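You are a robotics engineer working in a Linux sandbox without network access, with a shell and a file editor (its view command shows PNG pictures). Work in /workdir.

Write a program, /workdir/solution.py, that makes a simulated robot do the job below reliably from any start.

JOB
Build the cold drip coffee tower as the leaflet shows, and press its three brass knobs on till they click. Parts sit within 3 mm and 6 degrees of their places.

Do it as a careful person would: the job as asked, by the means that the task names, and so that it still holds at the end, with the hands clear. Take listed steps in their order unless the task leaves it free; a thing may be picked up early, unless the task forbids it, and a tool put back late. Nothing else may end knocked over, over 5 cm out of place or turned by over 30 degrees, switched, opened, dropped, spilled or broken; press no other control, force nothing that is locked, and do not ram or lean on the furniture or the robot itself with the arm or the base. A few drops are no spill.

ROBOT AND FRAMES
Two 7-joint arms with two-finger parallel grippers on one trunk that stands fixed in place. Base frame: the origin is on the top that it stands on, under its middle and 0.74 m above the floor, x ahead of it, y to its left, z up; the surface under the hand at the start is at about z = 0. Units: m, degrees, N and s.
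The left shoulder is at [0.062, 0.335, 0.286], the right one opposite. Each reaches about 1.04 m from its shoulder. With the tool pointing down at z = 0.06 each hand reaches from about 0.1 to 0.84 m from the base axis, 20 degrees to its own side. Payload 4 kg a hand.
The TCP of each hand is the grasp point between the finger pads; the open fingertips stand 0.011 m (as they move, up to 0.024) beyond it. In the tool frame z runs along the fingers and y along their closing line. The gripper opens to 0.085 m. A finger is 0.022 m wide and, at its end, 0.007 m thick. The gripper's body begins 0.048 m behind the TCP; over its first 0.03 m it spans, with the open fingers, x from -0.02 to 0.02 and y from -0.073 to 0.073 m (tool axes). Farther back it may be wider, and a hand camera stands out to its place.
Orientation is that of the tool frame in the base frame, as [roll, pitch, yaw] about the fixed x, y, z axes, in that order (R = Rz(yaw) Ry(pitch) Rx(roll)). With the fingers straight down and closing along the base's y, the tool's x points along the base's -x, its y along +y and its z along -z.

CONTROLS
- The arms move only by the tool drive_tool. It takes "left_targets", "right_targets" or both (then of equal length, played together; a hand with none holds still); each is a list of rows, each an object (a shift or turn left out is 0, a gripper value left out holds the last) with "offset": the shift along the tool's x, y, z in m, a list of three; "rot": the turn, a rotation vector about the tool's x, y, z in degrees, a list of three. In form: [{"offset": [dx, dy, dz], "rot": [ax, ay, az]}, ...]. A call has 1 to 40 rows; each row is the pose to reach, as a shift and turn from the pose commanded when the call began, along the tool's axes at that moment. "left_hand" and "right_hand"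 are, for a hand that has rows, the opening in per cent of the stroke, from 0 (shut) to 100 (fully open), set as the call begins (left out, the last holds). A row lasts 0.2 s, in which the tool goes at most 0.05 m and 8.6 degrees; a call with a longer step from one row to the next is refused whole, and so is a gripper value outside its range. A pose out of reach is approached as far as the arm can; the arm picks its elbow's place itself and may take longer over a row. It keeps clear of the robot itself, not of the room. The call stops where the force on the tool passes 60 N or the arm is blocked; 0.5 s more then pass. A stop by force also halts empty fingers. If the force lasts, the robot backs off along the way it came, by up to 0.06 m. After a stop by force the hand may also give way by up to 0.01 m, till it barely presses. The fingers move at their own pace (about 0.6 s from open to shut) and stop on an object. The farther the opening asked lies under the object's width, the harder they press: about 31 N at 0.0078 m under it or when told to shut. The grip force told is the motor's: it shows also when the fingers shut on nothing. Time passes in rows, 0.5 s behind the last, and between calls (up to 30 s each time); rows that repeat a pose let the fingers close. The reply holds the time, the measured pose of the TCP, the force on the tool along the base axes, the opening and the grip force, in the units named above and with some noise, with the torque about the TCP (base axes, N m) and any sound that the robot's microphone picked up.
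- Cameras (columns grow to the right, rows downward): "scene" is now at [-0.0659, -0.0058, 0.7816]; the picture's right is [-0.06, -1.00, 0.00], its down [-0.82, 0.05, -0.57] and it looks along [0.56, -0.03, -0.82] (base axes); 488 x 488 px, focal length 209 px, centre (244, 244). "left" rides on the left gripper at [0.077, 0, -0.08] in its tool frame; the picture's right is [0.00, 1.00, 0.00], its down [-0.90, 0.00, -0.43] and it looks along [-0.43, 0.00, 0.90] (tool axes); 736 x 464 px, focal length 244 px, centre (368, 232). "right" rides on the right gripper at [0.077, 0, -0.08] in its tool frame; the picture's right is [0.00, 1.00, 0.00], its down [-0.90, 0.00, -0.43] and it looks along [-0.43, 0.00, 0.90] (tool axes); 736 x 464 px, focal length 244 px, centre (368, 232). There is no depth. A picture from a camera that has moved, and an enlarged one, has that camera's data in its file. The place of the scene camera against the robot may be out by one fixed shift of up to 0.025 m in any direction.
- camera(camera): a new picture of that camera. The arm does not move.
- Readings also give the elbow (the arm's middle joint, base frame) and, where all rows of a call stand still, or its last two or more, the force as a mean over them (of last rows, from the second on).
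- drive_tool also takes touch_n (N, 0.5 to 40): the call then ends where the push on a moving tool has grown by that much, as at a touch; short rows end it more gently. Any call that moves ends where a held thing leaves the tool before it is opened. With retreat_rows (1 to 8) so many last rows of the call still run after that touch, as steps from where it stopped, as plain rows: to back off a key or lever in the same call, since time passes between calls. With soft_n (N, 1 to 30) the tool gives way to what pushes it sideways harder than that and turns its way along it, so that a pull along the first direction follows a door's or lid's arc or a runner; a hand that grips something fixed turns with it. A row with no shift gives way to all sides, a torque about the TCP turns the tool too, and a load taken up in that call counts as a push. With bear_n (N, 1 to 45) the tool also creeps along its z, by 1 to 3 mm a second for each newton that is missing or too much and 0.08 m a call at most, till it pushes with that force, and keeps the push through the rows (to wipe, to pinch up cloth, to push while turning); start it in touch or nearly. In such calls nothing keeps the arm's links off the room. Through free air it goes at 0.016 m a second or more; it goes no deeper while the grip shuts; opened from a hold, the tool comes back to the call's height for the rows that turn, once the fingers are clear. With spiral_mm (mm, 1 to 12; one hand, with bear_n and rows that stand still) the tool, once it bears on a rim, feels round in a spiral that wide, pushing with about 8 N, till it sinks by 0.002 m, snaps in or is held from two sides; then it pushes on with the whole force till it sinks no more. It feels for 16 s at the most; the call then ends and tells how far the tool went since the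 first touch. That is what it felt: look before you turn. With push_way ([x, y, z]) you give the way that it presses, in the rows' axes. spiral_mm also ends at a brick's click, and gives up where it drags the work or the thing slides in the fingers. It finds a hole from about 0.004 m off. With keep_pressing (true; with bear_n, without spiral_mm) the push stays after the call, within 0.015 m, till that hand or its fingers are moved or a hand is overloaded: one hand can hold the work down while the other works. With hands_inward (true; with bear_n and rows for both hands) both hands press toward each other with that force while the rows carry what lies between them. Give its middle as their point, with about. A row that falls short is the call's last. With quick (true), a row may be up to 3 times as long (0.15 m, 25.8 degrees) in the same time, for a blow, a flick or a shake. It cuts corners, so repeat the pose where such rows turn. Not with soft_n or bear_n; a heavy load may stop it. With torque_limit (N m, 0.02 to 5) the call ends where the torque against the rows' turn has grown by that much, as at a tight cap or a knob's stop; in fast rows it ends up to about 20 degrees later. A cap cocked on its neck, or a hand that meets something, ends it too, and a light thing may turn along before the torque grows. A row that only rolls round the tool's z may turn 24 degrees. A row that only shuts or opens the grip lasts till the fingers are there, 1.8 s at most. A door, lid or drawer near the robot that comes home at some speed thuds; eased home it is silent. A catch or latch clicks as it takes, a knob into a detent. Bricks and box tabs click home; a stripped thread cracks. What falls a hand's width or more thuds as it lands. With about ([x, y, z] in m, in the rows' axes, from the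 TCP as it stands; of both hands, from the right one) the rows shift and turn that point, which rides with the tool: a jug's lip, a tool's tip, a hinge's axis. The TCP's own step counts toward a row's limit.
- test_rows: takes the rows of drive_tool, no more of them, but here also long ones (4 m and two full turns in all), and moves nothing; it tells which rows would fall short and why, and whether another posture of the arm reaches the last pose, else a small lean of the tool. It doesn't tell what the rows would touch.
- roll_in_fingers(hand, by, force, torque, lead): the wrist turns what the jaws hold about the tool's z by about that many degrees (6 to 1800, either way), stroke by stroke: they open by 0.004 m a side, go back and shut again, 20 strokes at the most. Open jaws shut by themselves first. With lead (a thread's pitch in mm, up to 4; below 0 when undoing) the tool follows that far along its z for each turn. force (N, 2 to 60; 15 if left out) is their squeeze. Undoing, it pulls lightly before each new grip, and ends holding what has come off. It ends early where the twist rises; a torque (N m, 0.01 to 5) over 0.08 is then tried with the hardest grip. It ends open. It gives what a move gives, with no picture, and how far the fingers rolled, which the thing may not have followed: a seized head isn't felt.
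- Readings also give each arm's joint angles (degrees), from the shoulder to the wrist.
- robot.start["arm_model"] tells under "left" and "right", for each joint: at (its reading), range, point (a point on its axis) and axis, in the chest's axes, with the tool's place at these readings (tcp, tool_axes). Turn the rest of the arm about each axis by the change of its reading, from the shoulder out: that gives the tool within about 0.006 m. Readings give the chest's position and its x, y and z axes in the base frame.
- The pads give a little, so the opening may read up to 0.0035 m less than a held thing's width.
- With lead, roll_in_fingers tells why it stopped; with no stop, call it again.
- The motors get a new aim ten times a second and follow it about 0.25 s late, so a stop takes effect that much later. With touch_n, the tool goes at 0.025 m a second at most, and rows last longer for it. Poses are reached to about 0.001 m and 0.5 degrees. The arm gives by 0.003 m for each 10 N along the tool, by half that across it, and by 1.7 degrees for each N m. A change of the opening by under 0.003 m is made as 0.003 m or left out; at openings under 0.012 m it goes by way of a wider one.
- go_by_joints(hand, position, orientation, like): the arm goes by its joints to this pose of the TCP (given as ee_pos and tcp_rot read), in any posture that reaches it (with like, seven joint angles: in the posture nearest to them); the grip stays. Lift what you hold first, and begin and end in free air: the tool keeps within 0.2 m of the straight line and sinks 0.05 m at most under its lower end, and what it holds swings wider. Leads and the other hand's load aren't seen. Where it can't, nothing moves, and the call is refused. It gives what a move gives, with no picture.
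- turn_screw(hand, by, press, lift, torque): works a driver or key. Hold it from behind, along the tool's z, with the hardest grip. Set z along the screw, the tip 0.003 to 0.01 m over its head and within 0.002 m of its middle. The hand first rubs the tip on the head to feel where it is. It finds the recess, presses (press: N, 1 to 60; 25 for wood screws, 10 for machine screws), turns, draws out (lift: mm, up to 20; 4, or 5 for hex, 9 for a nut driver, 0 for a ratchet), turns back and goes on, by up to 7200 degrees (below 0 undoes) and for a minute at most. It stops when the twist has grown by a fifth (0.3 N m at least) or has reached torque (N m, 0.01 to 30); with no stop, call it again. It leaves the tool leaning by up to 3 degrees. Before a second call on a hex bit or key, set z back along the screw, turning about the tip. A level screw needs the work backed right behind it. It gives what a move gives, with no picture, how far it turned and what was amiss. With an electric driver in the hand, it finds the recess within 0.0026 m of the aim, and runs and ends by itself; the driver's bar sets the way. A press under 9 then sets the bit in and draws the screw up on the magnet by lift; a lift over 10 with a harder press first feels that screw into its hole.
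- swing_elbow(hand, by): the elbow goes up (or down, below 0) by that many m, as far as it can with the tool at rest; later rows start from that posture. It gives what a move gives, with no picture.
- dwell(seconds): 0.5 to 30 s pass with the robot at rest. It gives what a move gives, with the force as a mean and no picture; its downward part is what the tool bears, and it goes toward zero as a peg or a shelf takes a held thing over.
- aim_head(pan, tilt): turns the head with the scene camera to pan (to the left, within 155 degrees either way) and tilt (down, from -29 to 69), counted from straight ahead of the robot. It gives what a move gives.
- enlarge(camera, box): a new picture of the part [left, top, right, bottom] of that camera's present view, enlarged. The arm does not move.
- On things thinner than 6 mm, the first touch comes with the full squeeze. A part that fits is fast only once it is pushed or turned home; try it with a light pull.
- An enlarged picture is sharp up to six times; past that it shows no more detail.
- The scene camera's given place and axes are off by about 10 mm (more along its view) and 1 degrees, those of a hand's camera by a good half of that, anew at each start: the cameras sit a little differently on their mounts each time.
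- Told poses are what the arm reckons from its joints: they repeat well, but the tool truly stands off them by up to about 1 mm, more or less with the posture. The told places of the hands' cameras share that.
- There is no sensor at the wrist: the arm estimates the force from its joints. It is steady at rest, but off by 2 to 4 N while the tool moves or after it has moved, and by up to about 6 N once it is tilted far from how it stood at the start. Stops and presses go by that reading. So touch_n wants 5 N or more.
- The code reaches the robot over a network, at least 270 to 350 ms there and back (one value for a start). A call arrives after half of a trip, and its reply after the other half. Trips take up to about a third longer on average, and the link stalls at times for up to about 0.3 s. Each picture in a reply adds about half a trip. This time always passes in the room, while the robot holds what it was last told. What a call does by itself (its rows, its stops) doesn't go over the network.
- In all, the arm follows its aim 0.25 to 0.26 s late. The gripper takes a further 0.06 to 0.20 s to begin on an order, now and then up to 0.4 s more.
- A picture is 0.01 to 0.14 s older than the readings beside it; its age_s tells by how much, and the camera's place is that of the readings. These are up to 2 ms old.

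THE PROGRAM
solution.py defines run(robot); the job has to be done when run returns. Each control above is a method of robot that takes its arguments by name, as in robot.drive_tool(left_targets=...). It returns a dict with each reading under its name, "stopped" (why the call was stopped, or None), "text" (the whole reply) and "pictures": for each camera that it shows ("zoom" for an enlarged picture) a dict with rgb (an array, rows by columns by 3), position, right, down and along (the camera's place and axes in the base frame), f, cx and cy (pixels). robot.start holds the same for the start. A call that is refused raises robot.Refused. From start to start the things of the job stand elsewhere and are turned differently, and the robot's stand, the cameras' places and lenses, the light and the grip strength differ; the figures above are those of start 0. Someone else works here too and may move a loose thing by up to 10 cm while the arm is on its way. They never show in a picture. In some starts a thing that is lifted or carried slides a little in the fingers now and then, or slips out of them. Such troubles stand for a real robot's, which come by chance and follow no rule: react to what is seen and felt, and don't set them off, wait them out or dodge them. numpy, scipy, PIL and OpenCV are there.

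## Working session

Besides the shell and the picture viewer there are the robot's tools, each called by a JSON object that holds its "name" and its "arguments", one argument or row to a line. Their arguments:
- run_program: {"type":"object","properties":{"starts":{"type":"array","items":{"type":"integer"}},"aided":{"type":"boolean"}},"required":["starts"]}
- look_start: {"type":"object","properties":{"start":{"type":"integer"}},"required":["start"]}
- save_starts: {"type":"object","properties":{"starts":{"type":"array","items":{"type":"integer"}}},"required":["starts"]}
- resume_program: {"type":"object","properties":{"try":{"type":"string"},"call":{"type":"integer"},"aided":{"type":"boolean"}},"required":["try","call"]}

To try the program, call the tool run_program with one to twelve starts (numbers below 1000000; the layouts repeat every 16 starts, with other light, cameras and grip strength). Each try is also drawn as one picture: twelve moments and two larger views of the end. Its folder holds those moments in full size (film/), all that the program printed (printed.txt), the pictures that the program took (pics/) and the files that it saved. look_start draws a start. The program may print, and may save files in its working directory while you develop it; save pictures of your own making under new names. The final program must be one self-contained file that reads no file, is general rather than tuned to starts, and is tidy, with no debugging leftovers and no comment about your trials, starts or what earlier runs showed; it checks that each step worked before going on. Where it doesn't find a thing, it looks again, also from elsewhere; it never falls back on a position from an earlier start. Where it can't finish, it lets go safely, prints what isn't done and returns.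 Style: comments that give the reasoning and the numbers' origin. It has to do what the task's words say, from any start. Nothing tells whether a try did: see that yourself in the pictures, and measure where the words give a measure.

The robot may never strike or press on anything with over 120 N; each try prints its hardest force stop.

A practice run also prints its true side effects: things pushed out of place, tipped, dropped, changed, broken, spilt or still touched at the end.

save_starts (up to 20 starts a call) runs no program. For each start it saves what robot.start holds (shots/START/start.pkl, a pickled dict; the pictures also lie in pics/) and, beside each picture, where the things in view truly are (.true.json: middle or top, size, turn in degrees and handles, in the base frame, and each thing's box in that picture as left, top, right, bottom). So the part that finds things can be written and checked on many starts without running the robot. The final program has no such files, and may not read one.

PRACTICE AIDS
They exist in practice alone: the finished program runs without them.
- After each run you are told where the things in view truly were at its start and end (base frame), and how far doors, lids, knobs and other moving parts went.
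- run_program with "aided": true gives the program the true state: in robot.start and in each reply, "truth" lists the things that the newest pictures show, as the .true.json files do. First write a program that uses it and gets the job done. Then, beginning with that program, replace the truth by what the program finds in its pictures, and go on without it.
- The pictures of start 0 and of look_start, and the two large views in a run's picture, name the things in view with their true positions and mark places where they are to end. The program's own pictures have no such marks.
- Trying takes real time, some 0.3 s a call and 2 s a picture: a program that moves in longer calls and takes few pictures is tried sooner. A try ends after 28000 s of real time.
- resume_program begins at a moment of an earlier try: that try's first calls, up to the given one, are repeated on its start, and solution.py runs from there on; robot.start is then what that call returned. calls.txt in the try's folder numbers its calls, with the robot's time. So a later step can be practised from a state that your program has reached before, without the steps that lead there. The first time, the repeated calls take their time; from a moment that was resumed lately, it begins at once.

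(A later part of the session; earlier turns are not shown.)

```bash
cd /workdir; cat src/30_hand* src/40_vision*
```

```text
# ------------------------------------------------------------------------------------ the hand

STROKE = 0.085
PAD = 11 * MM  # half the width of a finger

# The rest of the hand in mm of the tool frame, from pictures of it, with 3 mm added all round.
HAND_BOXES = [((-23, -45, -107), (23, 45, -47)),  # palm
              ((60, -16, -121), (102, 16, -75)),  # camera
              ((34, -16, -131), (71, 16, -102)),  # its strut
              ((-59, -19, -125), (-31, 19, -82)),  # plug
              ((34, -49, -173), (82, 49, -140))]  # the wrist's own camera
HAND_DRUMS = [(41, -260, -101), (53, -360, -257)]  # flange and wrist, as (radius, from, to)


def tip_reach(opening):
    """How far the fingertips stand beyond the TCP: they swing on 57 mm links, from the stated
    11 mm when open to 24 mm when nearly shut."""
    return np.sqrt(0.057 ** 2 - (opening / 2 - 0.005) ** 2) - 0.032


def finger_boxes(opening):
    """Pads, their backs, and the links of both fingers, as boxes (low corner, high corner) in
    the tool frame. Sizes from the gripper's data and from pictures of the hand."""
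    y, tip = opening / 2, tip_reach(opening)
    one = [(PAD, y, y + 0.007, tip - 0.038, tip),
           (0.007, y, y + 0.013, tip - 0.038, tip - 0.014),
           (0.014, y, y + 0.020, tip - 0.060, tip - 0.036),
           (0.014, y, min(y + 0.038, 0.073), -0.090, tip - 0.043),
           (0.020, min(y, 0.020), max(y + 0.012, 0.030), -0.090, tip - 0.058)]
    return np.array([[[-x, min(s * y0, s * y1), z0], [x, max(s * y0, s * y1), z1]]
                     for x, y0, y1, z0, z1 in one for s in (-1, 1)])


def boxes_hide(boxes, points, eye):
    rays = (eye - points)[:, None] + 1e-12
    a, b = (boxes[:, 0] - points[:, None]) / rays, (boxes[:, 1] - points[:, None]) / rays
    first, last = np.minimum(a, b).max(2), np.maximum(a, b).min(2)
    return (np.minimum(last, 1) > np.maximum(first, 0.005)).any(1)



@lru_cache(maxsize=None)
def hand_points(opening, width):
    """Points on the hand's surface in the tool frame, while it shuts from opening to width."""
    def faces(low, high, step):
        points = grid(*[spaced(a, b, step) for a, b in zip(low, high)])
        return points[(np.isclose(points, low) | np.isclose(points, high)).any(1)]

    longer = UP * (tip_reach(width) - tip_reach(opening))
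    points = [faces(low, high + longer, 3 * MM) for low, high in finger_boxes(opening)]
    points += [faces(low, high, 6 * MM) for low, high in np.array(HAND_BOXES) * MM]
    points += [circle(0, 0, r, z, 6 * MM)[0] for r, z0, z1 in np.array(HAND_DRUMS) * MM
               for z in spaced(z0, z1, 6 * MM)]
    return np.vstack(points)

# -------------------------------------------------------------------------------------- seeing

SURE = 0.5  # support from which a fit is believed; wrong fits stay under about 0.4


class Camera:
    """What is learnt about the hand camera: how it sits off its told place, and its white."""

    def __init__(self):
        self.set_error(np.zeros(6))
        self.white = np.full(3, 170.0)

    def balance(self, views):
        """Takes white from the mat, the largest bright and plain area in the pictures."""
        pixels = np.vstack([view.smooth[::4, ::4].reshape(-1, 3) for view in views])
        pixels = pixels[pixels.min(1) > 0.7 * pixels.max(1)]
        self.white = np.median(pixels[pixels.sum(1) >= np.median(pixels.sum(1))], 0)

    def set_error(self, error):
        """error is a shift (m) and a turn (radians) in the camera's own axes."""
        self.error, self.offset = error, Pose(error[:3], turn(np.degrees(error[3:])))


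class View:
    """One picture, with the pose of the camera and of the fingers that stand in it."""

    def __init__(self, picture, camera, tool, opening):
        self.camera, self.tool, self.fingers = camera, tool, finger_boxes(opening)
        u, _, vt = np.linalg.svd(np.array([picture[k] for k in ('right', 'down', 'along')]).T)
        self.told = Pose(picture['position'], u @ vt)
        self.f = picture['f']
        self.centre = np.array([picture['cx'], picture['cy']]) - 0.5  # a pixel's middle is whole
        self.rgb = np.ascontiguousarray(picture['rgb'])
        self.size = np.array(self.rgb.shape[1::-1])
        self.smooth = cv2.GaussianBlur(self.rgb.astype(np.float32), (0, 0), 0.8)
        self.dx, self.dy = (cv2.Sobel(self.smooth, -1, *d, scale=1 / 8) for d in ((1, 0), (0, 1)))
        # Most of a picture is plain, so its median slope is its grain; an edge must top that.
        self.grain = 0.8 + 2.0 * np.median(norm(self.dx[::4, ::4]))

    @property
    def pose(self):
        return self.told @ self.camera.offset

    @cached_property
    def field(self):
        """Per pixel, the way that nearby edges run, as cos and sin of the doubled angle. It is
        1 long by any clear edge, faint or strong, and near 0 in plain or tangled places."""
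        xx, yy, xy = (cv2.GaussianBlur((a * b).sum(2), (0, 0), 2.0) for a, b in
                      ((self.dx, self.dx), (self.dy, self.dy), (self.dx, self.dy)))
        return np.dstack([xx - yy, 2 * xy]) / (xx + yy + 0.5 * self.grain ** 2)[..., None]

    def pixels(self, local):
        return self.f * local[..., :2] / np.maximum(local[..., 2:], 1e-3) + self.centre

    def project(self, points):
        return self.pixels(self.pose.into(points))

    def shows(self, pixels, border=3):
        return ((pixels > border) & (pixels < self.size - 1 - border)).all(-1)

    @staticmethod
    def sample(image, pixels):
        pixels = np.clip(pixels, -9999, 9999).astype(np.float32)
        return cv2.remap(image, pixels, None, cv2.INTER_LINEAR, borderMode=cv2.BORDER_REPLICATE)

    def blocked(self, points, others):
        eye = self.pose.p
        hidden = boxes_hide(self.fingers, self.tool.into(points), self.tool.into(eye))
        for other in others:
            hidden |= other.hides(points, eye)
        return hidden

    def edges(self, thing, others=()):
        """The thing's edge points that this picture would show, their pixels, and the
        directions across the edges."""
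        points, directions = thing.shape.edges(thing.pose.into(self.pose.p))
        points, directions = thing.pose.out(points), directions @ thing.pose.R.T
        pixels = self.project(points)
        along = self.project(points + directions * MM) - pixels
        # An edge seen end-on crowds its points into a few pixels and tells nothing.
        keep = self.shows(pixels) & (norm(along) > 0.25 * MM * self.f / norm(points - self.pose.p))
        keep[keep] = ~self.blocked(points[keep], others)
        return points[keep], pixels[keep], unit(along[keep]) @ np.array([[0, 1], [-1, 0]])

    def likeness(self, pixels, colour):
        """1 where the pixels lie in a colour's ranges, falling to 0 a fifth outside them."""
        r, g, b = np.moveaxis(self.sample(self.smooth, pixels) / self.camera.white + 0.01, -1, 0)
        seen = np.log(np.stack([g / r, b / r, np.maximum(r, b)], -1) + 0.01)
        low, high = np.log(np.array(colour) + 0.01).T
        outside = np.maximum(np.maximum(low - seen, seen - high), 0)
        return np.maximum(1 - outside @ [8, 5, 2.5], 0)

    def nearest_edges(self, pixels, across, spread):
        """How far across each predicted edge the likeliest real one lies, and how clear it is."""
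        steps = np.arange(-np.ceil(2.5 * spread) - 1, np.ceil(2.5 * spread) + 1.1, 0.5)
        places = pixels[:, None] + steps[:, None] * across[:, None]
        dx, dy = self.sample(self.dx, places), self.sample(self.dy, places)
        nx, ny = across[:, 0, None, None], across[:, 1, None, None]
        slope = norm(dx * nx + dy * ny)
        # A slope along the predicted edge means that another edge crosses it here.
        strength = np.maximum(slope - 1.5 * norm(dy * nx - dx * ny), 0)[:, 1:-1]
        before, here, after = slope[:, :-2], slope[:, 1:-1], slope[:, 2:]
        clear = ((here >= before) & (here > after)) * strength / (strength + self.grain)
        merit = clear * np.sqrt(here / (here + 6 * self.grain))
        best = np.argmax(merit * np.exp(-0.5 * (steps[1:-1] / spread) ** 2), 1)
        at = np.arange(len(best)), best
        bend = np.minimum(before[at] - 2 * here[at] + after[at], -1e-6)
        shift = np.clip(0.25 * (before[at] - after[at]) / bend, -0.25, 0.25)
        return steps[best + 1] + shift, clear[at]


def scan(thing, views, shifts, others=()):
    """For each shift of the thing, how well the pictures' edges and colour agree with it."""
    patch = thing.pose.out(thing.shape.patch)
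    colour, patches, seeing = np.zeros(len(shifts)), np.zeros(len(shifts)), []
    for view in views:
        if view.shows(view.project(thing.middle), -60):
            seeing.append(view)
            pixels = view.project(patch + shifts[:, None])
            shown = view.shows(pixels) & ~view.blocked(patch, others)
            colour += (view.likeness(pixels, thing.shape.colour) * shown).sum(1)
            patches += shown.sum(1)
    colour /= np.maximum(patches, 4)
    scores, worth = np.zeros(len(shifts)), np.flatnonzero(colour > 0.3)
    if len(worth):
        total, count = 0, 0
        for view in seeing:
            points, _, across = view.edges(thing, others)
            if len(points):
                every = slice(None, None, len(points) // 70 + 1)
                nx, ny = across[every].T
                pixels = view.pixels(view.pose.into(points[every])
                                     + (shifts[worth] @ view.pose.R)[:, None])
                field, shown = view.sample(view.field, pixels), view.shows(pixels)
                agree = field[..., 0] * (nx * nx - ny * ny) + field[..., 1] * 2 * nx * ny
                total, count = total + (agree * shown).sum(1), count + shown.sum(1)
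        # The added count keeps a few lucky points at a picture's border from scoring high.
        scores[worth] = total / (count + 15) * (0.5 + 0.5 * colour[worth])
    return scores


def refine(thing, views, slack, others=(), frame=np.eye(3), reach=3 * MM, calibrate=False):
    """Moves the thing till its edges lie on the pictures' (reweighted least squares).

    slack is how far its present pose may be out: three shifts (m) and three turns (degrees)
    along the axes of frame. With calibrate, the camera's place on its mount is fitted too.
    """
    camera = views[0].camera
    axes = np.kron(np.eye(2), frame)
    sigma = np.r_[slack[:3], np.radians(slack[3:])]
    stiffness = np.zeros((12, 12))
    stiffness[:6, :6] = axes @ np.diag(sigma ** -2) @ axes.T
    # The stated errors of a hand camera's place: some 6 mm and 0.6 degrees.
    stiffness[6:, 6:] = np.diag(np.repeat([0.006, 0.011], 3) ** -2.0)
    moved, free = np.r_[np.zeros(6), camera.error], 12 if calibrate else 6
    for share in (1, 0.7, 0.5, 0.35, 0.25, 0.15, 0, 0):
        rows, gaps, weights, spreads = [], [], [], []
        for view in views:
            points, pixels, across = view.edges(thing, others)
            if len(points) < 8:
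                continue
            local = view.pose.into(points)
            spread = max(share * reach * view.f / local[:, 2].mean(), 1.5)
            gap, clear = view.nearest_edges(pixels, across, spread)
            # How many pixels an edge moves across itself as its point moves in the room.
            pull = np.c_[across, -(across * local[:, :2]).sum(1) / local[:, 2]]
            pull *= view.f / local[:, 2:]
            world = pull @ view.pose.R.T
            rows.append(np.c_[world, np.cross(points - thing.middle, world),
                              -pull, -np.cross(local, pull)][:, :free])
            gaps.append(gap)
            weights.append(clear ** 2)
            spreads.append(np.full(len(gap), 0.5 * spread))
        if not rows:
            return
        rows, gaps, weights, spreads = map(np.concatenate, (rows, gaps, weights, spreads))
        step, hold = np.zeros(free), stiffness[:free, :free]
        for _ in range(4):
            # Errors along one edge go together, so a point counts as good to 1.5 pixels only.
            weight = weights / (1 + ((gaps - rows @ step) / spreads) ** 2) / 1.5 ** 2
            step = np.linalg.solve(rows.T @ (rows * weight[:, None]) + hold,
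                                   rows.T @ (gaps * weight) - hold @ moved[:free])
        moved[:free] += step
        thing.pose = thing.pose.turned(turn(np.degrees(step[3:6])), thing.middle).shifted(step[:3])
        if calibrate:
            camera.set_error(moved[6:].copy())


def support(thing, views, others=()):
    """The share of the thing's edges that the pictures bear out."""
    found, count = 0, 0
    for view in views:
        points, pixels, across = view.edges(thing, others)
        if len(points) >= 8:
            # An edge counts within 1.3 pixels, or 0.5 mm in a close picture.
            near = max(1.3, 0.5 * MM * view.f / norm(thing.middle - view.pose.p))
            gap, clear = view.nearest_edges(pixels, across, 0.6 * near)
            found += (np.minimum(clear / 0.5, 1) * (np.abs(gap) < near)).sum()
            count += len(points)
    return found / (count + 5)


def right_colour(thing, views, others):
    """1 if the thing has its colour in most pictures, falling to 0.4 if in none. It is for
    telling new finds apart only: close by, a glossy part mirrors what stands next to it."""
    patch, colours = thing.pose.out(thing.shape.patch), []
    for view in views:
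        pixels = view.project(patch)
        shown = view.shows(pixels) & ~view.blocked(patch, others)
        colours += list(view.likeness(pixels[None], thing.shape.colour)[0, shown])
    return min(1, 0.4 + np.mean(colours)) if colours else 1


def fit(thing, views, slack, others, frame=np.eye(3), starts=None):
    """Refines a thing from one or more first poses, the likeliest first, and returns its
    support. The thing is moved only if that is sure."""
    best = 0
    for pose in starts or [thing.pose]:
        trial = Thing(thing.shape, pose)
        refine(trial, views, slack, others, frame)
        merit = support(trial, views, others)
        # One picture tells depth poorly, so a less likely pose has to be clearly better.
        if merit > (best + 0.06 if best > SURE else best):
            best = merit
            if best > SURE:
                thing.pose = trial.pose
    return best


def raised_points(a, b):
    """Points of whatever stands on the table, from two pictures taken a small step apart."""
    images = []
    for view in a, b:
        # Dividing by the surroundings takes out the change of exposure between the pictures.
        grey = view.smooth.mean(2) + 10
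        images.append(np.uint8(np.clip(128 * grey / cv2.GaussianBlur(grey, (0, 0), 12), 0, 255)))
    here = cv2.goodFeaturesToTrack(images[0], 2500, 0.02, 3)
    if here is None:
        return np.zeros((0, 3))
    there = cv2.calcOpticalFlowPyrLK(*images, here, None, winSize=(11, 11))[0]
    back = cv2.calcOpticalFlowPyrLK(*images[::-1], there, None, winSize=(11, 11))[0]
    matrices = [np.array([[v.f, 0, v.centre[0]], [0, v.f, v.centre[1]], [0, 0, 1]])
                @ np.c_[v.pose.R.T, v.pose.inverse().p] for v in (a, b)]
    points = cv2.triangulatePoints(*matrices, here[:, 0].T, there[:, 0].T)
    points = (points[:3] / (points[3] + 1e-12)).T
    good = (norm(back - here)[:, 0] < 0.3) & (norm(b.project(points) - there[:, 0]) < 0.4)
    points = points[good & (points[:, 2] > 0.025) & (points[:, 2] < a.tool.p[2] - 0.04)]
    # A wrong match lands by itself, while a real surface gives its points neighbours.
    return points[cKDTree(points).query_ball_point(points, 0.02, return_length=True) > 4]
```

```bash
cd /workdir; cat src/45_search* src/50_planning*
```

```text
# ----------------------------------------------------------------------------------- searching

TILE = 0.064  # within such a square a part looks much the same from a camera 0.3 m away
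IN_TILE = grid(*[np.arange(-TILE / 2 + 2 * MM, TILE / 2, 4 * MM)] * 2, [0])


def tiles(centre, reach):
    """The middles of the tiles that cover a disc on the table."""
    side = np.arange(-np.ceil(reach / TILE), np.ceil(reach / TILE) + 1) * TILE
    spots = grid(side, side, [0])
    return level(centre) + spots[norm(spots) <= reach]


def resting(shape, tilt, heading, floor):
    """The pose of a part that rests on a floor, its axis leaning by tilt towards heading."""
    R = turn(UP * heading) @ turn(NORTH * tilt)
    lowest = (shape.rims[0] @ R[2]).min()
    return Pose(UP * (floor - lowest) - level(R @ UP) * shape.height / 2, R)


def overlap(a, b):
    """Whether two things claim the same room, so that one of them must be a false find."""
    if not (a.shape.round or b.shape.round):
        return norm(a.middle - b.middle) < a.shape.radius + b.shape.radius - 0.02
    return any(one.contains(other.pose.out(np.vstack([other.shape.patch, other.shape.middle]))
                            ).any() for one, other in ((a, b), (b, a)))


def colour_near(shape, views, pose):
    """A quick test for a tile: whether most pictures show the part's colour anywhere in it."""
    reach = TILE / 2 + shape.height / 2
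    side = spaced(-reach, reach, 4 * MM)
    points = pose.out(shape.patch).mean(0) + grid(side, side, [0])
    votes = [(view.likeness(pixels[None], shape.colour) > 0.7).sum() >= 3 for view in views
             for pixels in [view.project(points)] if view.shows(pixels).mean() > 0.3]
    return 2 * sum(votes) >= len(votes) > 0


def leads(shape, views, spots, stances, others, shifts=IN_TILE, count=12):
    """The likeliest places of a part, from sliding each stance about each spot."""
    found = []
    for spot in spots:
        if colour_near(shape, views, stances[0].shifted(level(spot))):
            for stance in stances:
                pose = stance.shifted(level(spot))
                scores = scan(Thing(shape, pose), views, shifts)
                for _ in range(3):
                    best = np.argmax(scores)
                    found.append((scores[best], Thing(shape, pose.shifted(shifts[best]))))
                    scores[norm(shifts - shifts[best]) < 14 * MM] = 0
    chosen = []
    for score, thing in sorted(found, key=lambda lead: -lead[0]):
        if score < 0.08 or len(chosen) == count:
            break
        # One place gets a second and third try only in a clearly different stance.
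        near = [t for t in chosen if norm(thing.middle - t.middle) < 12 * MM]
        new = all(norm(turn_vector(thing.pose.R @ t.pose.R.T)) > 20 for t in near)
        if new and len(near) < 3 and not any(overlap(thing, other) for other in others):
            chosen.append(thing)
    return chosen


def guesses(shape, views, spots, others, fallen):
    """Lists of leads for a part, the likeliest way of resting first."""
    headings = range(0, 360, 5)
    if shape is BASE:
        yield leads(BASE, views, spots, [resting(BASE, 0, h, MAT) for h in headings], others)
    elif shape is SHELF:
        # The big hole is found first, as it looks the same however the shelf is turned.
        for floor in (MAT + RAIL.thick, MAT - 2 * MM):
            holes = leads(SHELF_HOLE, views, spots, [Pose(UP * floor)], [], count=8)
            near = grid(*[spaced(-4 * MM, 4 * MM, 2 * MM)] * 2, [0])
            yield leads(SHELF, views, [hole.pose.p for hole in holes],
                        [resting(SHELF, 0, h, floor) for h in headings], others, near)
    else:
        upright = leads(shape, views, spots, [Pose(UP * MAT), Pose(UP * 2 * MM)], others)
        places = [thing.middle for thing in upright[:8]]
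        yield upright
        # Across the mat's edge a part leans by up to 22 degrees.
        yield leads(shape, views, places,
                    [resting(shape, tilt, heading, 0) for tilt, step in ((9, 45), (18, 24))
                     for heading in range(0, 360, step)], others)
        if fallen:
            step = int(np.clip(0.6 / shape.height, 5, 15))  # its ends move 5 mm a step
            stances = [resting(shape, tilt, heading, 0) for tilt in (0, *shape.fallen)
                       for heading in range(0, 360, step if tilt % 180 else 360)]
            floors = [(MAT, spots), (0, spots)]
            floors += [(plate.pose.p[2] + plate.shape.thick,
                        spots[norm(level(spots - plate.middle)) < plate.shape.half + TILE / 2])
                       for plate in others if not plate.shape.round]
            for floor, near in floors:
                yield leads(shape, views, near, [s.shifted(UP * floor) for s in stances], others)


def search(shape, views, spots, others, wanted=1, fallen=False):
    """Up to wanted parts of a shape that the pictures show within half a tile of the spots and
    apart from the other things, best first, each as (support, thing)."""
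    found = []
    for things in guesses(shape, views, spots, others, fallen):
        for thing in things:
            refine(thing, views, [0.01, 0.01, 0.004, 8, 8, 8], others, reach=4 * MM)
            merit = support(thing, views, others) * right_colour(thing, views, others)
            found.append((merit, thing))
        apart = []
        for merit, thing in sorted(found, key=lambda pair: -pair[0]):
            if not any(overlap(thing, other) for other in [*others, *(t for _, t in apart)]):
                apart.append((merit, thing))
        found = apart[:wanted]
        if len(found) == wanted and found[-1][0] > SURE + 0.1:
            break
    return found



# ------------------------------------------------------------------------------ reach and room

SHOULDER = np.array([0.062, -0.335, 0.286])
UPPER_ARM, FOREARM, WRIST_TO_TCP = 0.421, 0.314, 0.310  # from the arm's model

Posture = namedtuple('Posture', 'elbow wrist stretch twist bend roll')


def pointing_down(heading):
    """Tool axes with the fingers straight down and the camera facing towards a heading."""
    return turn(UP * heading) @ np.diag([-1.0, 1, -1])


def heading_of(tool):
    """Where the camera would face if the tool were swung to point straight down."""
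    return bearing(-swing(tool.axis, -UP) @ tool.R[:, 0])


def plumb_tool(place, heading):
    """The tool pointing down at a place, as near to a heading as its last joint allows."""
    outward = bearing(place - SHOULDER)
    return Pose(place, pointing_down(outward + np.clip((heading - outward) % 360, 40, 320)))


def posture(tool):
    """How the arm stands for a tool pose with its elbow up. twist, bend and roll are the angles
    of its last three joints."""
    wrist = tool.p - WRIST_TO_TCP * tool.axis
    stretch, out = norm(wrist - SHOULDER), unit(wrist - SHOULDER)
    along = (UPPER_ARM ** 2 - FOREARM ** 2 + stretch ** 2) / (2 * stretch)
    above = np.sqrt(np.maximum(UPPER_ARM ** 2 - along ** 2, 0))
    elbow = SHOULDER + along[..., None] * out + above[..., None] * unit(UP - out[..., 2:] * out)
    forearm = wrist - elbow
    twist = angle(np.cross(forearm, tool.axis), np.cross(UP, out))
    roll = bearing((forearm[..., None, :] @ tool.R)[..., 0, :])
    return Posture(elbow, wrist, stretch, twist, angle(forearm, tool.axis), roll)


def strain(tool):
    """0 while the arm is well inside its limits, rising to 1 at them. Its elbow is folded at a
    stretch of 0.24 and straight at 0.735; bend stops at 117, roll near 170; and the wrist should
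    neither straighten nor flip over, as its joints would then spin round."""
    _, _, stretch, twist, bend, roll = posture(tool)
    return np.maximum(np.max([(0.30 - stretch) / 0.06, (stretch - 0.71) / 0.025, (twist - 115) / 50,
                              (18 - bend) / 12, (bend - 110) / 7, (np.abs(roll) - 145) / 20], 0), 0)


def with_forearm(tool, points):
    """Points given in the tool frame, and points under the forearm, in the base frame."""
    arm = posture(tool)
    middle = arm.wrist + np.linspace(0, 1, 12)[:, None] * (arm.elbow - arm.wrist)
    under = grid([-0.025, 0, 0.025], [-0.025, 0, 0.025], [-0.05])
    return np.vstack([tool.out(points), (middle[:, None] + under).reshape(-1, 3)])


class Heights:
    """A map of how high things stand. Each further layer has them widened by one more cell.

    All counts as solid down to the table, so a hand that is clear of the map stays clear on its
    way straight up.
    """
    CELL = 2 * MM
    CORNER, SIZE = np.array([-0.3, -1.1]), np.array([750, 900])

    def __init__(self, points, count=11, floor=-1):
        layers = [np.full(self.SIZE, floor, np.float32)]
        np.maximum.at(layers[0], tuple(self.cells(points)), points[:, 2].astype(np.float32))
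        while len(layers) < count:
            # Squares and crosses by turns widen a point to an octagon.
            form = cv2.MORPH_RECT if len(layers) % 2 else cv2.MORPH_CROSS
            layers.append(cv2.dilate(layers[-1], cv2.getStructuringElement(form, (3, 3))))
        self.layers = np.array(layers)

    def cells(self, points):
        cells = ((points[:, :2] - self.CORNER) / self.CELL).astype(int)
        return np.clip(cells, 0, self.SIZE - 1).T

    def room(self, points):
        """How many layers the points stay above: 0 where they would strike something."""
        (i, j), z = self.cells(points), points[:, 2] - 0.5 * MM
        near = self.layers[-1, i, j] > z
        return int((self.layers[:, i[near], j[near]] <= z[near]).all(1).sum())

    def rise(self, points):
        """How far the points must rise to pass over the floor and 20 mm wide of all on it."""
        i, j = self.cells(points)
        return (self.layers[-1, i, j] - points[:, 2]).max()


ROW_SHIFT, ROW_RISE, ROW_TURN = 0.033, 0.026, 7  # together still under a row's 0.05 m and 8.6


def line(start, goal, step=ROW_SHIFT):
    """Poses on the straight way from start to goal, one for each row."""
    spin = turn_vector(goal.R @ start.R.T)
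    count = int(max(norm(goal.p - start.p) / step, norm(spin) / ROW_TURN)) + 1
    return [Pose(start.p + share * (goal.p - start.p), turn(share * spin) @ start.R)
            for share in np.linspace(0, 1, count + 1)[1:]]


def raised(way, points, heights):
    """The way at such heights that the points (tool frame) pass 18 mm over what is there. It
    goes no higher than it must, so that what slips out has only a short fall."""
    z = np.array([pose.p[2] + heights.rise(with_forearm(pose, points)) + 0.018 for pose in way])
    # Each row also clears what its neighbours must, as the arm lags and rounds corners.
    z = np.max([z, np.r_[z[1:], way[-1].p[2]], np.r_[way[0].p[2], z[:-1]]], 0)
    z = np.minimum(np.maximum.accumulate(z), np.maximum.accumulate(z[::-1])[::-1])
    rows = np.arange(len(z))
    z = (z - ROW_RISE * np.abs(rows - rows[:, None])).max(1)
    return [Pose([*pose.p[:2], height], pose.R) for pose, height in zip(way, z)]


def route(start, goal, points, heights):
    """Poses from start to goal: up, across and down. Where the shortest way would strain the arm,
    the hand turns the other way round, or leans only close to the two ends."""
    first, last = heading_of(start), heading_of(goal)
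    old, new = (turn_vector(swing(-UP, pose.axis)) for pose in (start, goal))
    spin, ways = wrap(last - first), []
    for power, spin in product((1, 3), (spin, spin - np.copysign(360, spin))):
        turning = abs(spin) + (norm(new - old) if power == 1 else power * (norm(old) + norm(new)))
        count = int(max(norm(level(goal.p - start.p)) / ROW_SHIFT, turning / ROW_TURN)) + 1
        ways.append(raised([Pose(start.p + share * (goal.p - start.p),
                                 turn(old * (1 - share) ** power + new * share ** power)
                                 @ pointing_down(first + share * spin))
                            for share in np.linspace(0, 1, count + 1)], points, heights))
        if strain(stacked(ways[-1])).max() < 0.7:
            break
    way = min(ways, key=lambda way: strain(stacked(way)).max())
    return line(start, way[0], ROW_RISE) + way + way[-1:] + line(way[-1], goal, ROW_RISE)


# --------------------------------------------------------------------------------------- grips

# The fingers open 8 mm a side to take a part that stands and could be knocked over, and 4.5 mm
# a side to take one that lies or to let go.
WIDE, NARROW = 16 * MM, 9 * MM
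PITCHES = [0, 180] + [sign * pitch for pitch in (10, 20, 30, 45, 60, 75, 90, 110, 135, 160)
                      for sign in (1, -1)]

Hold = namedtuple('Hold', 'cost shape width pose')  # pose is the part's in the tool frame
Plan = namedtuple('Plan', 'cost hold take leave start goal')  # tool poses, and their sites


@lru_cache(maxsize=None)
def holds(shape):
    """The ways to have a part between the pads. Best is its grip point in their middle and
    10 mm from their tips, with 12 mm of it or more touching them."""
    found, offsets = [], grid([0, -3.5, 3.5, -7, 7], [10, 13, 7, 4, 1])

    def add(cost, width, R, point, contact):
        tip = tip_reach(width)
        for x, depth in offsets:
            pose = Pose([x * MM, 0, tip - depth * MM] - R @ point, R)
            u, _, w = pose.out(contact).T
            touching = ((np.abs(u) < PAD) & (np.abs(w - tip + 0.018) < 0.018)).sum()
            if touching >= min(6, len(contact)):
                poor = 0.5 * abs(depth - 10) + 0.4 * abs(x) + max(12 - touching, 0)
                found.append(Hold(cost + poor, shape, width, pose))

    for rank, (width, bottom, top, best) in enumerate(shape.grips):
        contact = grid([0], [shape.grip_y], np.arange(bottom + MM / 2, top, MM))
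        # Where a part has fallen, any stretch of it may be the one that is free.
        more = spaced(bottom + 2.5 * MM, top - 2.5 * MM, 0.024) if top - bottom > 0.011 else []
        for pitch, flip, z in product(PITCHES, [0] if shape.round else [0, 180], [best, *more]):
            add(3 * rank + 2.5 * (z != best), width, turn(NORTH * (180 + pitch)) @ turn(UP * flip),
                [0, shape.grip_y, z], contact)
    if shape in (KNOB, NEEDLE, SIEVE):
        # Small parts can also be lifted by their two ends.
        for sign in 1, -1:
            add(4, shape.height, turn(EAST * sign * 90), shape.middle,
                shape.middle + grid([0], spaced(-6 * MM, 6 * MM, MM), [0]))
    return found


class Site:
    """A pose that a part has or may be given, and the hand's easiest pose there for each hold.

    To get there the part travels by entry over or into its bearer, if it has one. Tilt and a
    lack of room cost. Room takes long to work out, so a hold's cost counts only the tilt until
    the hold is about to be chosen.
    """

    def __init__(self, thing, heights, bearer=None, entry=0, choices=None):
        self.thing, self.heights, self.bearer, self.entry = thing, heights, bearer, entry
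        self.holds = choices or holds(thing.shape)
        self.gap = NARROW if bearer or thing.tilt > 30 else WIDE
        self.own, self.floor = Heights(thing.skin, 1), np.clip(thing.skin[:, 2].min(), 0, MAT)
        # A round part looks the same however it is spun, so the hand may go all round it.
        spins = np.outer(range(0, 360, 10 if thing.shape.round else 360), UP)
        self.spins = thing.pose @ Pose(0 * spins, turn(spins))
        backs = stacked([hold.pose.inverse() for hold in self.holds])
        self.tilt_costs = np.array([self.tilt_cost(spin @ backs) for spin in self.spins]).T
        self.costs, self.chosen = self.tilt_costs.min(1), {}
        self.later = 0  # the cost of the moves that must follow from here

    def tilt_cost(self, tools):
        tilt = angle(tools.axis, -UP)
        possible = (tilt < 92) & (strain(tools) + strain(tools.shifted(UP * 0.1)) == 0)
        for R in self.thing.failed:
            possible &= norm(turn_vector(tools.R @ R.T)) > 15
        cost = tilt / 12 + (tilt / 30) ** 2 + np.abs(posture(tools).roll) / 1000
        return np.where(possible, cost, np.inf)

    def settled(self, k):
        """Whether the cost of hold k is final. If not, it is made so."""
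        if k in self.chosen:
            return True
        hold = self.holds[k]
        points = hand_points(hold.width + self.gap, hold.width)
        tools = self.spins @ hold.pose.inverse()
        self.costs[k], self.chosen[k] = np.inf, None
        for spin in np.argsort(self.tilt_costs[k]):
            tool, least = tools[spin], self.tilt_costs[k, spin]
            if least + 0.05 >= self.costs[k]:
                break
            if tool.p[2] + (points @ tool.R[2]).min() < self.floor:
                continue
            # A sample of the points is enough to rule most poses out.
            for some in points[::13], points:
                hand = with_forearm(tool, some)
                room = self.heights.room(hand) * self.own.room(hand)
                cost = least + 24 / 2 ** room if room else np.inf
                if cost >= self.costs[k]:
                    break
            else:
                self.costs[k], self.chosen[k] = cost, tool
        return False


def easiest_move(start, goals):
    """The cheapest plan to take a part from one site to any of the others. Where there is none,
    its cost is infinite."""
    hold_costs = np.array([hold.cost for hold in start.holds])
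    while True:
        totals = hold_costs + start.costs + [goal.costs + goal.later for goal in goals]
        g, k = np.unravel_index(np.argmin(totals), totals.shape)
        if np.isinf(totals[g, k]) or start.settled(k) and goals[g].settled(k):
            return Plan(totals[g, k], start.holds[k], start.chosen.get(k), goals[g].chosen.get(k),
                        start, goals[g])
```

```bash
cd /workdir; cat src/60_arm* src/70_table*
```

```text
# ------------------------------------------------------------------------------------- the arm

class Mishap(Exception):
    """Something did not go as planned, and is worth another try."""


class Arm:
    """The right arm, its camera and its load. Moves are reckoned from the measured pose, so
    errors do not add up and a stop needs no bookkeeping."""

    def __init__(self, robot):
        self.robot, self.camera = robot, Camera()
        self.load = None  # the Hold of what is in the fingers
        self.clicks = 0
        self.read(robot.start)
        self.wide = View(robot.start['pictures']['right'], self.camera, self.pose, self.opening)
        self.mount = self.pose.inverse() @ self.wide.told

    @staticmethod
    def pose_in(reply, hand):
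        axes = Rotation.from_euler('xyz', reply[f'{hand}_tcp_rot'], degrees=True).as_matrix()
        return Pose(reply[f'{hand}_ee_pos'], axes)

    def read(self, reply):
        self.pose, self.opening = self.pose_in(reply, 'right'), reply['right_width']
        self.clicks += len(re.findall('heard:.*(snap|click)', reply['text']))
        if self.load and (self.opening < self.load.width - 6 * MM
                          or 'left the tool' in (reply['stopped'] or '')):
            self.load = None
            raise Mishap('it slipped out of the fingers')
        return reply

    @staticmethod
    def rows(start, path):
        return [{'offset': start.into(pose.p).tolist(),
                 'rot': turn_vector(start.R.T @ pose.R).tolist()} for pose in path]

    def drive(self, path, opening=None, **options):
        """Plays a list of poses, in as many calls as it takes. Tells whether it got to the end."""
        if opening is not None:
            options['right_hand'] = 100 * min(opening / STROKE, 1)
        while path:
            # A call takes 40 rows, and a rotation vector can't tell turns of over half a circle.
            turned = np.cumsum([norm(turn_vector(a.R.T @ b.R))
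                                for a, b in zip([self.pose] + path, path[:40])])
            count = int((turned < 160).sum())
            now, path = path[:count], path[count:]
            reply = self.read(self.robot.drive_tool(right_targets=self.rows(self.pose, now),
                                                    **options))
            if reply['stopped'] or not self.is_at(now[-1], 5 * MM):
                return False
        return True

    def is_at(self, pose, near):
        return norm(pose.p - self.pose.p) < near and norm(turn_vector(pose.R.T @ self.pose.R)) < 1.5

    def stay(self, count, **options):
        self.drive([self.pose] * count, **options)

    def set_opening(self, opening):
        self.stay(2, opening=opening)

    def lift(self, rise):
        """Goes straight up. After a press the first try may only take the force off."""
        goal = self.pose.shifted(UP * rise)
        for _ in range(3):
            if self.drive(line(self.pose, goal, 0.015)):
                return
        raise Mishap('the hand could not rise')

    def plumb(self, goal, touch, step=4 * MM, opening=None):
        """Lines up over the goal and goes down to it, or till the push grows by touch (N)."""
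        over = Pose([*goal.p[:2], self.pose.p[2]], goal.R)
        self.drive(line(self.pose, over, step) + line(over, goal, step), opening, touch_n=touch)

    def look(self, points=None, box=None):
        """A picture, enlarged up to 2.5 times about the points, or of a box, or whole."""
        size = self.wide.size
        if points is not None:
            pixels = self.wide.pixels((self.pose @ self.mount).into(points))
            low, high = pixels.min(0) - 20, pixels.max(0) + 20
            half = size / 2 * np.clip(((high - low) / size).max(), 0.4, 1)
            middle = np.clip((low + high) / 2, half, size - half)
            box = *(middle - half), *(middle + half)
        box = [int(round(edge)) for edge in box or (0, 0, *size)]
        reply = self.robot.enlarge(camera='right', box=box)
        return View(reply['pictures']['zoom'], self.camera, self.pose, self.opening)

    def park_left_arm(self):
        """One hand does the whole job, so the other waits high up on its own side."""
        start = self.pose_in(self.robot.start, 'left')
        over = Pose([*start.p[:2], max(start.p[2], LEFT_PARK[2])], start.R)
        path = line(start, over) + line(over, Pose(LEFT_PARK, start.R))
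        self.read(self.robot.drive_tool(left_targets=self.rows(start, path[:40])))

    def go_home(self):
        """Rises, and takes the posture that the planning assumes: elbow up, joints mid-range."""
        self.drive(line(self.pose, Pose([*self.pose.p[:2], HOME.p[2]], self.pose.R)))
        self.read(self.robot.go_by_joints(
            hand='right', position=HOME.p.tolist(), like=HOME_JOINTS,
            orientation=Rotation.from_matrix(HOME.R).as_euler('xyz', degrees=True).tolist()))


LEFT_PARK = 0.28, 0.56, 0.36
HOME = Pose([0.43, -0.26, 0.39], pointing_down(135))  # mid-reach, over the tower and the leaflet
HOME_JOINTS = [11, 10, 0, 80, 0, 90, -56]


# ----------------------------------------------------------------------------------- the table

# Bold colours are sought first; what they take up is then ruled out for grey steel and glass.
SEARCH_ORDER = SHELF, BOWL, CUP, LID, NEEDLE, SHORT_POST, KNOB, SIEVE, LONG_POST, BEAKER
# Places to survey from, in the base plate's frame: two rows along the mat, high enough to pass
# over the 0.265 m leaflet. The box is the part of the picture that looks down past the fingers.
STATIONS = [(x, y, 0.332) for x, y in
            ((0, -0.04), (-0.22, -0.04), (-0.26, 0.12), (0, 0.12), (0.26, 0.12), (0.22, -0.04))]
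DOWN_BOX = 145, 0, 591, 281
ON_MAT = [0.01, 0.01, 0.1 * MM, 0.1, 0.1, 2]  # slack of the base, which can only slide and spin
NUDGED = [3 * MM, 3 * MM, 1 * MM, 2, 2, 2]  # slack of a part that was seen before


class Table:
    """What stands where, the looking that keeps it known, and the hand's way between things."""

    def __init__(self, arm):
        self.arm = arm
        self.tower = []  # the base, then the parts in their order
        self.loose, self.holders = [], []
        self.clutter = np.zeros((0, 3))  # points of the leaflet and whatever else is no part
        self.bare = np.zeros((0, 3))  # places on the mat

    @property
    def things(self):
        return self.tower + self.loose

    def missing(self, shape):
        return (sum(step.shape is shape for step in STEPS)
                - sum(thing.shape is shape for thing in self.things))

    def others(self, thing):
        return [other for other in self.things if other is not thing]

    def move(self, thing, seen):
        """Takes a thing to have slid to where it is seen, and with a part of the tower all of
        that. Returns the shift."""
        spin = turn(UP * turn_vector(seen.R @ thing.pose.R.T)[2])
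        shift = Pose(level(seen.p) - spin @ level(thing.pose.p), spin)
        for moved in self.tower if thing in self.tower else [thing]:
            moved.pose = shift @ moved.pose
        return shift

    def obstacles(self, but=None):
        # Print gives points some 20 mm apart and none on the margin, so each stands for a patch.
        patch = grid(*[spaced(-14 * MM, 14 * MM, 2 * MM)] * 2, [0])
        return np.vstack([(self.clutter[:, None] + patch).reshape(-1, 3)]
                         + [thing.skin for thing in self.others(but) + self.holders])

    def airspace(self):
        """What a travelling hand keeps over. Empty, it passes over the tallest loose part
        everywhere, since someone may have moved that."""
        tops = [] if self.arm.load else [thing.skin[:, 2].max() for thing in self.loose]
        return Heights(self.obstacles(), floor=min(max([MAT] + tops), MAT + LONG_POST.height))

    def moving_points(self):
        arm = self.arm
        points = hand_points(round(arm.opening, 2), 0)
        if arm.load:
            points = np.vstack([points, arm.load.pose.out(arm.load.shape.skin[::3])])
        return points

    def travel(self, goal, opening=None):
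        heights = self.airspace()
        for _ in range(3):
            if self.arm.drive(route(self.arm.pose, goal, self.moving_points(), heights), opening):
                return
        raise Mishap('the arm did not get where it should')

    def hover(self, point, heading):
        """Points the hand down from as near to a point as its reach and the room allow."""
        heights = self.airspace()
        for share in np.linspace(0, 1, 21):
            tool = plumb_tool(point + share * level(HOME.p - point), heading)
            rise = heights.rise(with_forearm(tool, self.moving_points())) + 0.02
            tool = tool.shifted(UP * max(rise, 0))
            if not strain(tool):
                break
        self.travel(tool)

    def look_round(self, point, height):
        """Three pictures of a place; turning the hand swings its camera round it."""
        outward, views = bearing(point - SHOULDER), []
        turns = [90, 180, 270]
        for heading in turns if posture(self.arm.pose).roll > 0 else turns[::-1]:
            self.hover(level(point) + UP * height, outward + heading)
            views.append(self.arm.look(box=DOWN_BOX))
        return views

    def survey(self, shift=0.0, pairs=None):
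        """Pictures of the whole mat. pairs, if given, takes wide pairs that show its surround."""
        arm, base, views = self.arm, self.tower[0].pose, []
        for station in STATIONS:
            self.hover(base.out(station + NORTH * shift), bearing(base.R[:, 1]))
            views.append(arm.look(box=DOWN_BOX))
            if pairs is not None and station[1] > 0:
                first = arm.look()
                aside = arm.pose.R[:, 1] * np.sign(arm.pose.into(HOME.p)[1]) * 0.022
                arm.drive([arm.pose.shifted(aside)])
                pairs.append((first, arm.look()))
        return views

    def find_base(self):
        for shift, heading in product((0, 0.2), (135, 225, 60, 300)):
            self.hover(HOME.p + NORTH * shift, heading)
            view = self.arm.look()
            self.arm.camera.balance([view])
            for merit, base in search(BASE, [view], tiles(HOME.p, 0.55), []):
                if merit > SURE:
                    return base
        raise Mishap('the base is nowhere to be seen')

    def find_tower(self):
        """Finds the tower anew by its uppermost plate, in case it has been pushed."""
        plate = [thing for thing in self.tower if not thing.shape.round][-1]
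        shape, pose = plate.shape, plate.pose
        views = self.look_round(plate.middle, pose.p[2] + 0.2)
        stances = [resting(shape, 0, bearing(pose.R[:, 0]) + by, pose.p[2])
                   for by in range(-45, 46, 5)]
        starts = [lead.pose for lead in leads(shape, views, tiles(pose.p, 0.15), stances, [])]
        seen = Thing(shape, pose)
        fit(seen, views, ON_MAT, [], starts=[pose] + starts)
        self.move(plate, seen.pose)

    def explore(self):
        """Finds the base, calibrates the camera on it, and finds all else."""
        base, pairs = self.find_base(), []
        self.tower = [base]
        views = self.survey(pairs=pairs)
        self.arm.camera.balance(views)
        self.clutter = np.vstack([raised_points(*pair) for pair in pairs])
        base.pose = resting(BASE, 0, bearing(base.pose.R[:, 0]), MAT).shifted(level(base.pose.p))
        refine(base, views, ON_MAT, reach=8 * MM, calibrate=True)
        # Seen from several sides, the camera's own offset comes apart from the base's place.
        # At 0.18 m the fingers still pass over the tallest part.
        close = self.look_round(base.middle, 0.18)
        for reach in 8 * MM, 4 * MM, 2 * MM:
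            refine(base, views + close, ON_MAT, reach=reach, calibrate=True)
        if support(base, close) < SURE:
            raise Mishap('the camera could not be calibrated on the base')
        self.clutter = np.vstack([raised_points(*pair) for pair in pairs])
        self.note_bare_mat(views)
        self.follow_up(self.take_stock(views, self.kit_tiles(0.22), fallen=False))
        self.holders = [Thing(shape, Pose([*thing.pose.out(EAST * x)[:2], MAT], thing.pose.R))
                        for thing in self.loose for shape, x in HOLDERS.get(thing.shape, ())]

    def kit_tiles(self, aside):
        base = self.tower[0].pose
        spots = tiles(base.p, 0.6)
        return spots[(np.abs(base.into(spots))[:, :2] < [aside + 0.25, aside]).all(1)]

    def note_bare_mat(self, views):
        spots = grid(spaced(-0.36, 0.36, 0.015), spaced(-0.2, 0.2, 0.015), [0])
        spots = self.tower[0].pose.out(spots)
        ring = spots[:, None] + circle(0, 0, 0.03, 0, 1)[0]
        votes = 0
        for view in views:
            pixels = view.project(ring)
            votes += (view.likeness(pixels, WHITE) * view.shows(pixels)).mean(1) > 0.85
        self.bare = spots[votes >= 2]

    def take_stock(self, views, spots, fallen=True):
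        """Checks the loose parts that the pictures show and seeks the missing ones about the
        spots. Returns the places of finds that were too faint to be believed."""
        for thing in list(self.loose):
            shown = sum(view.shows(view.project(thing.middle), 30)
                        and not view.blocked(thing.middle[None], self.others(thing))[0]
                        for view in views)
            if shown > 1 and fit(thing, views, NUDGED, self.others(thing)) < SURE:
                self.loose.remove(thing)
        faint = []
        for shape in filter(self.missing, SEARCH_ORDER):
            wanted = self.missing(shape)
            for merit, thing in search(shape, views, spots, self.things, wanted, fallen):
                if merit > SURE:
                    self.loose.append(thing)
                else:
                    faint.append(thing.middle)
        # The picture pairs also gave points on the parts, which mustn't stay when those are gone.
        parts = cKDTree(np.vstack([thing.skin[::9, :2] for thing in self.things]))
        self.clutter = self.clutter[(parts.query(self.clutter[:, :2])[0] > 0.03)
                                    | (self.clutter[:, 2] > 0.16)]
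        return faint

    def follow_up(self, places):
        for place in places:
            if any(map(self.missing, SEARCH_ORDER)):
                self.take_stock(self.look_round(place, 0.26), tiles(place, 0.1))

    def seek_missing(self):
        """Surveys anew, each time from other places, till no part is missing."""
        for shift in 0.04, -0.06:
            if any(map(self.missing, SEARCH_ORDER)):
                self.follow_up(self.take_stock(self.survey(shift), self.kit_tiles(0.28)))

    def free_spots(self, thing):
        """Two places on the bare mat, with room round them and not far from a thing."""
        room = cKDTree(self.obstacles(thing)[::5, :2]).query(self.bare[:, :2])[0]
        merit = np.minimum(room, 0.1) - 0.1 * norm(self.bare - thing.middle)
        merit[room < 0.045] = -np.inf
        spots = []
        while len(spots) < 2 and np.isfinite(merit).any():
            spots.append(level(self.bare[np.argmax(merit)]))
            merit[norm(self.bare - spots[-1]) < 0.15] = -np.inf
        return spots
```

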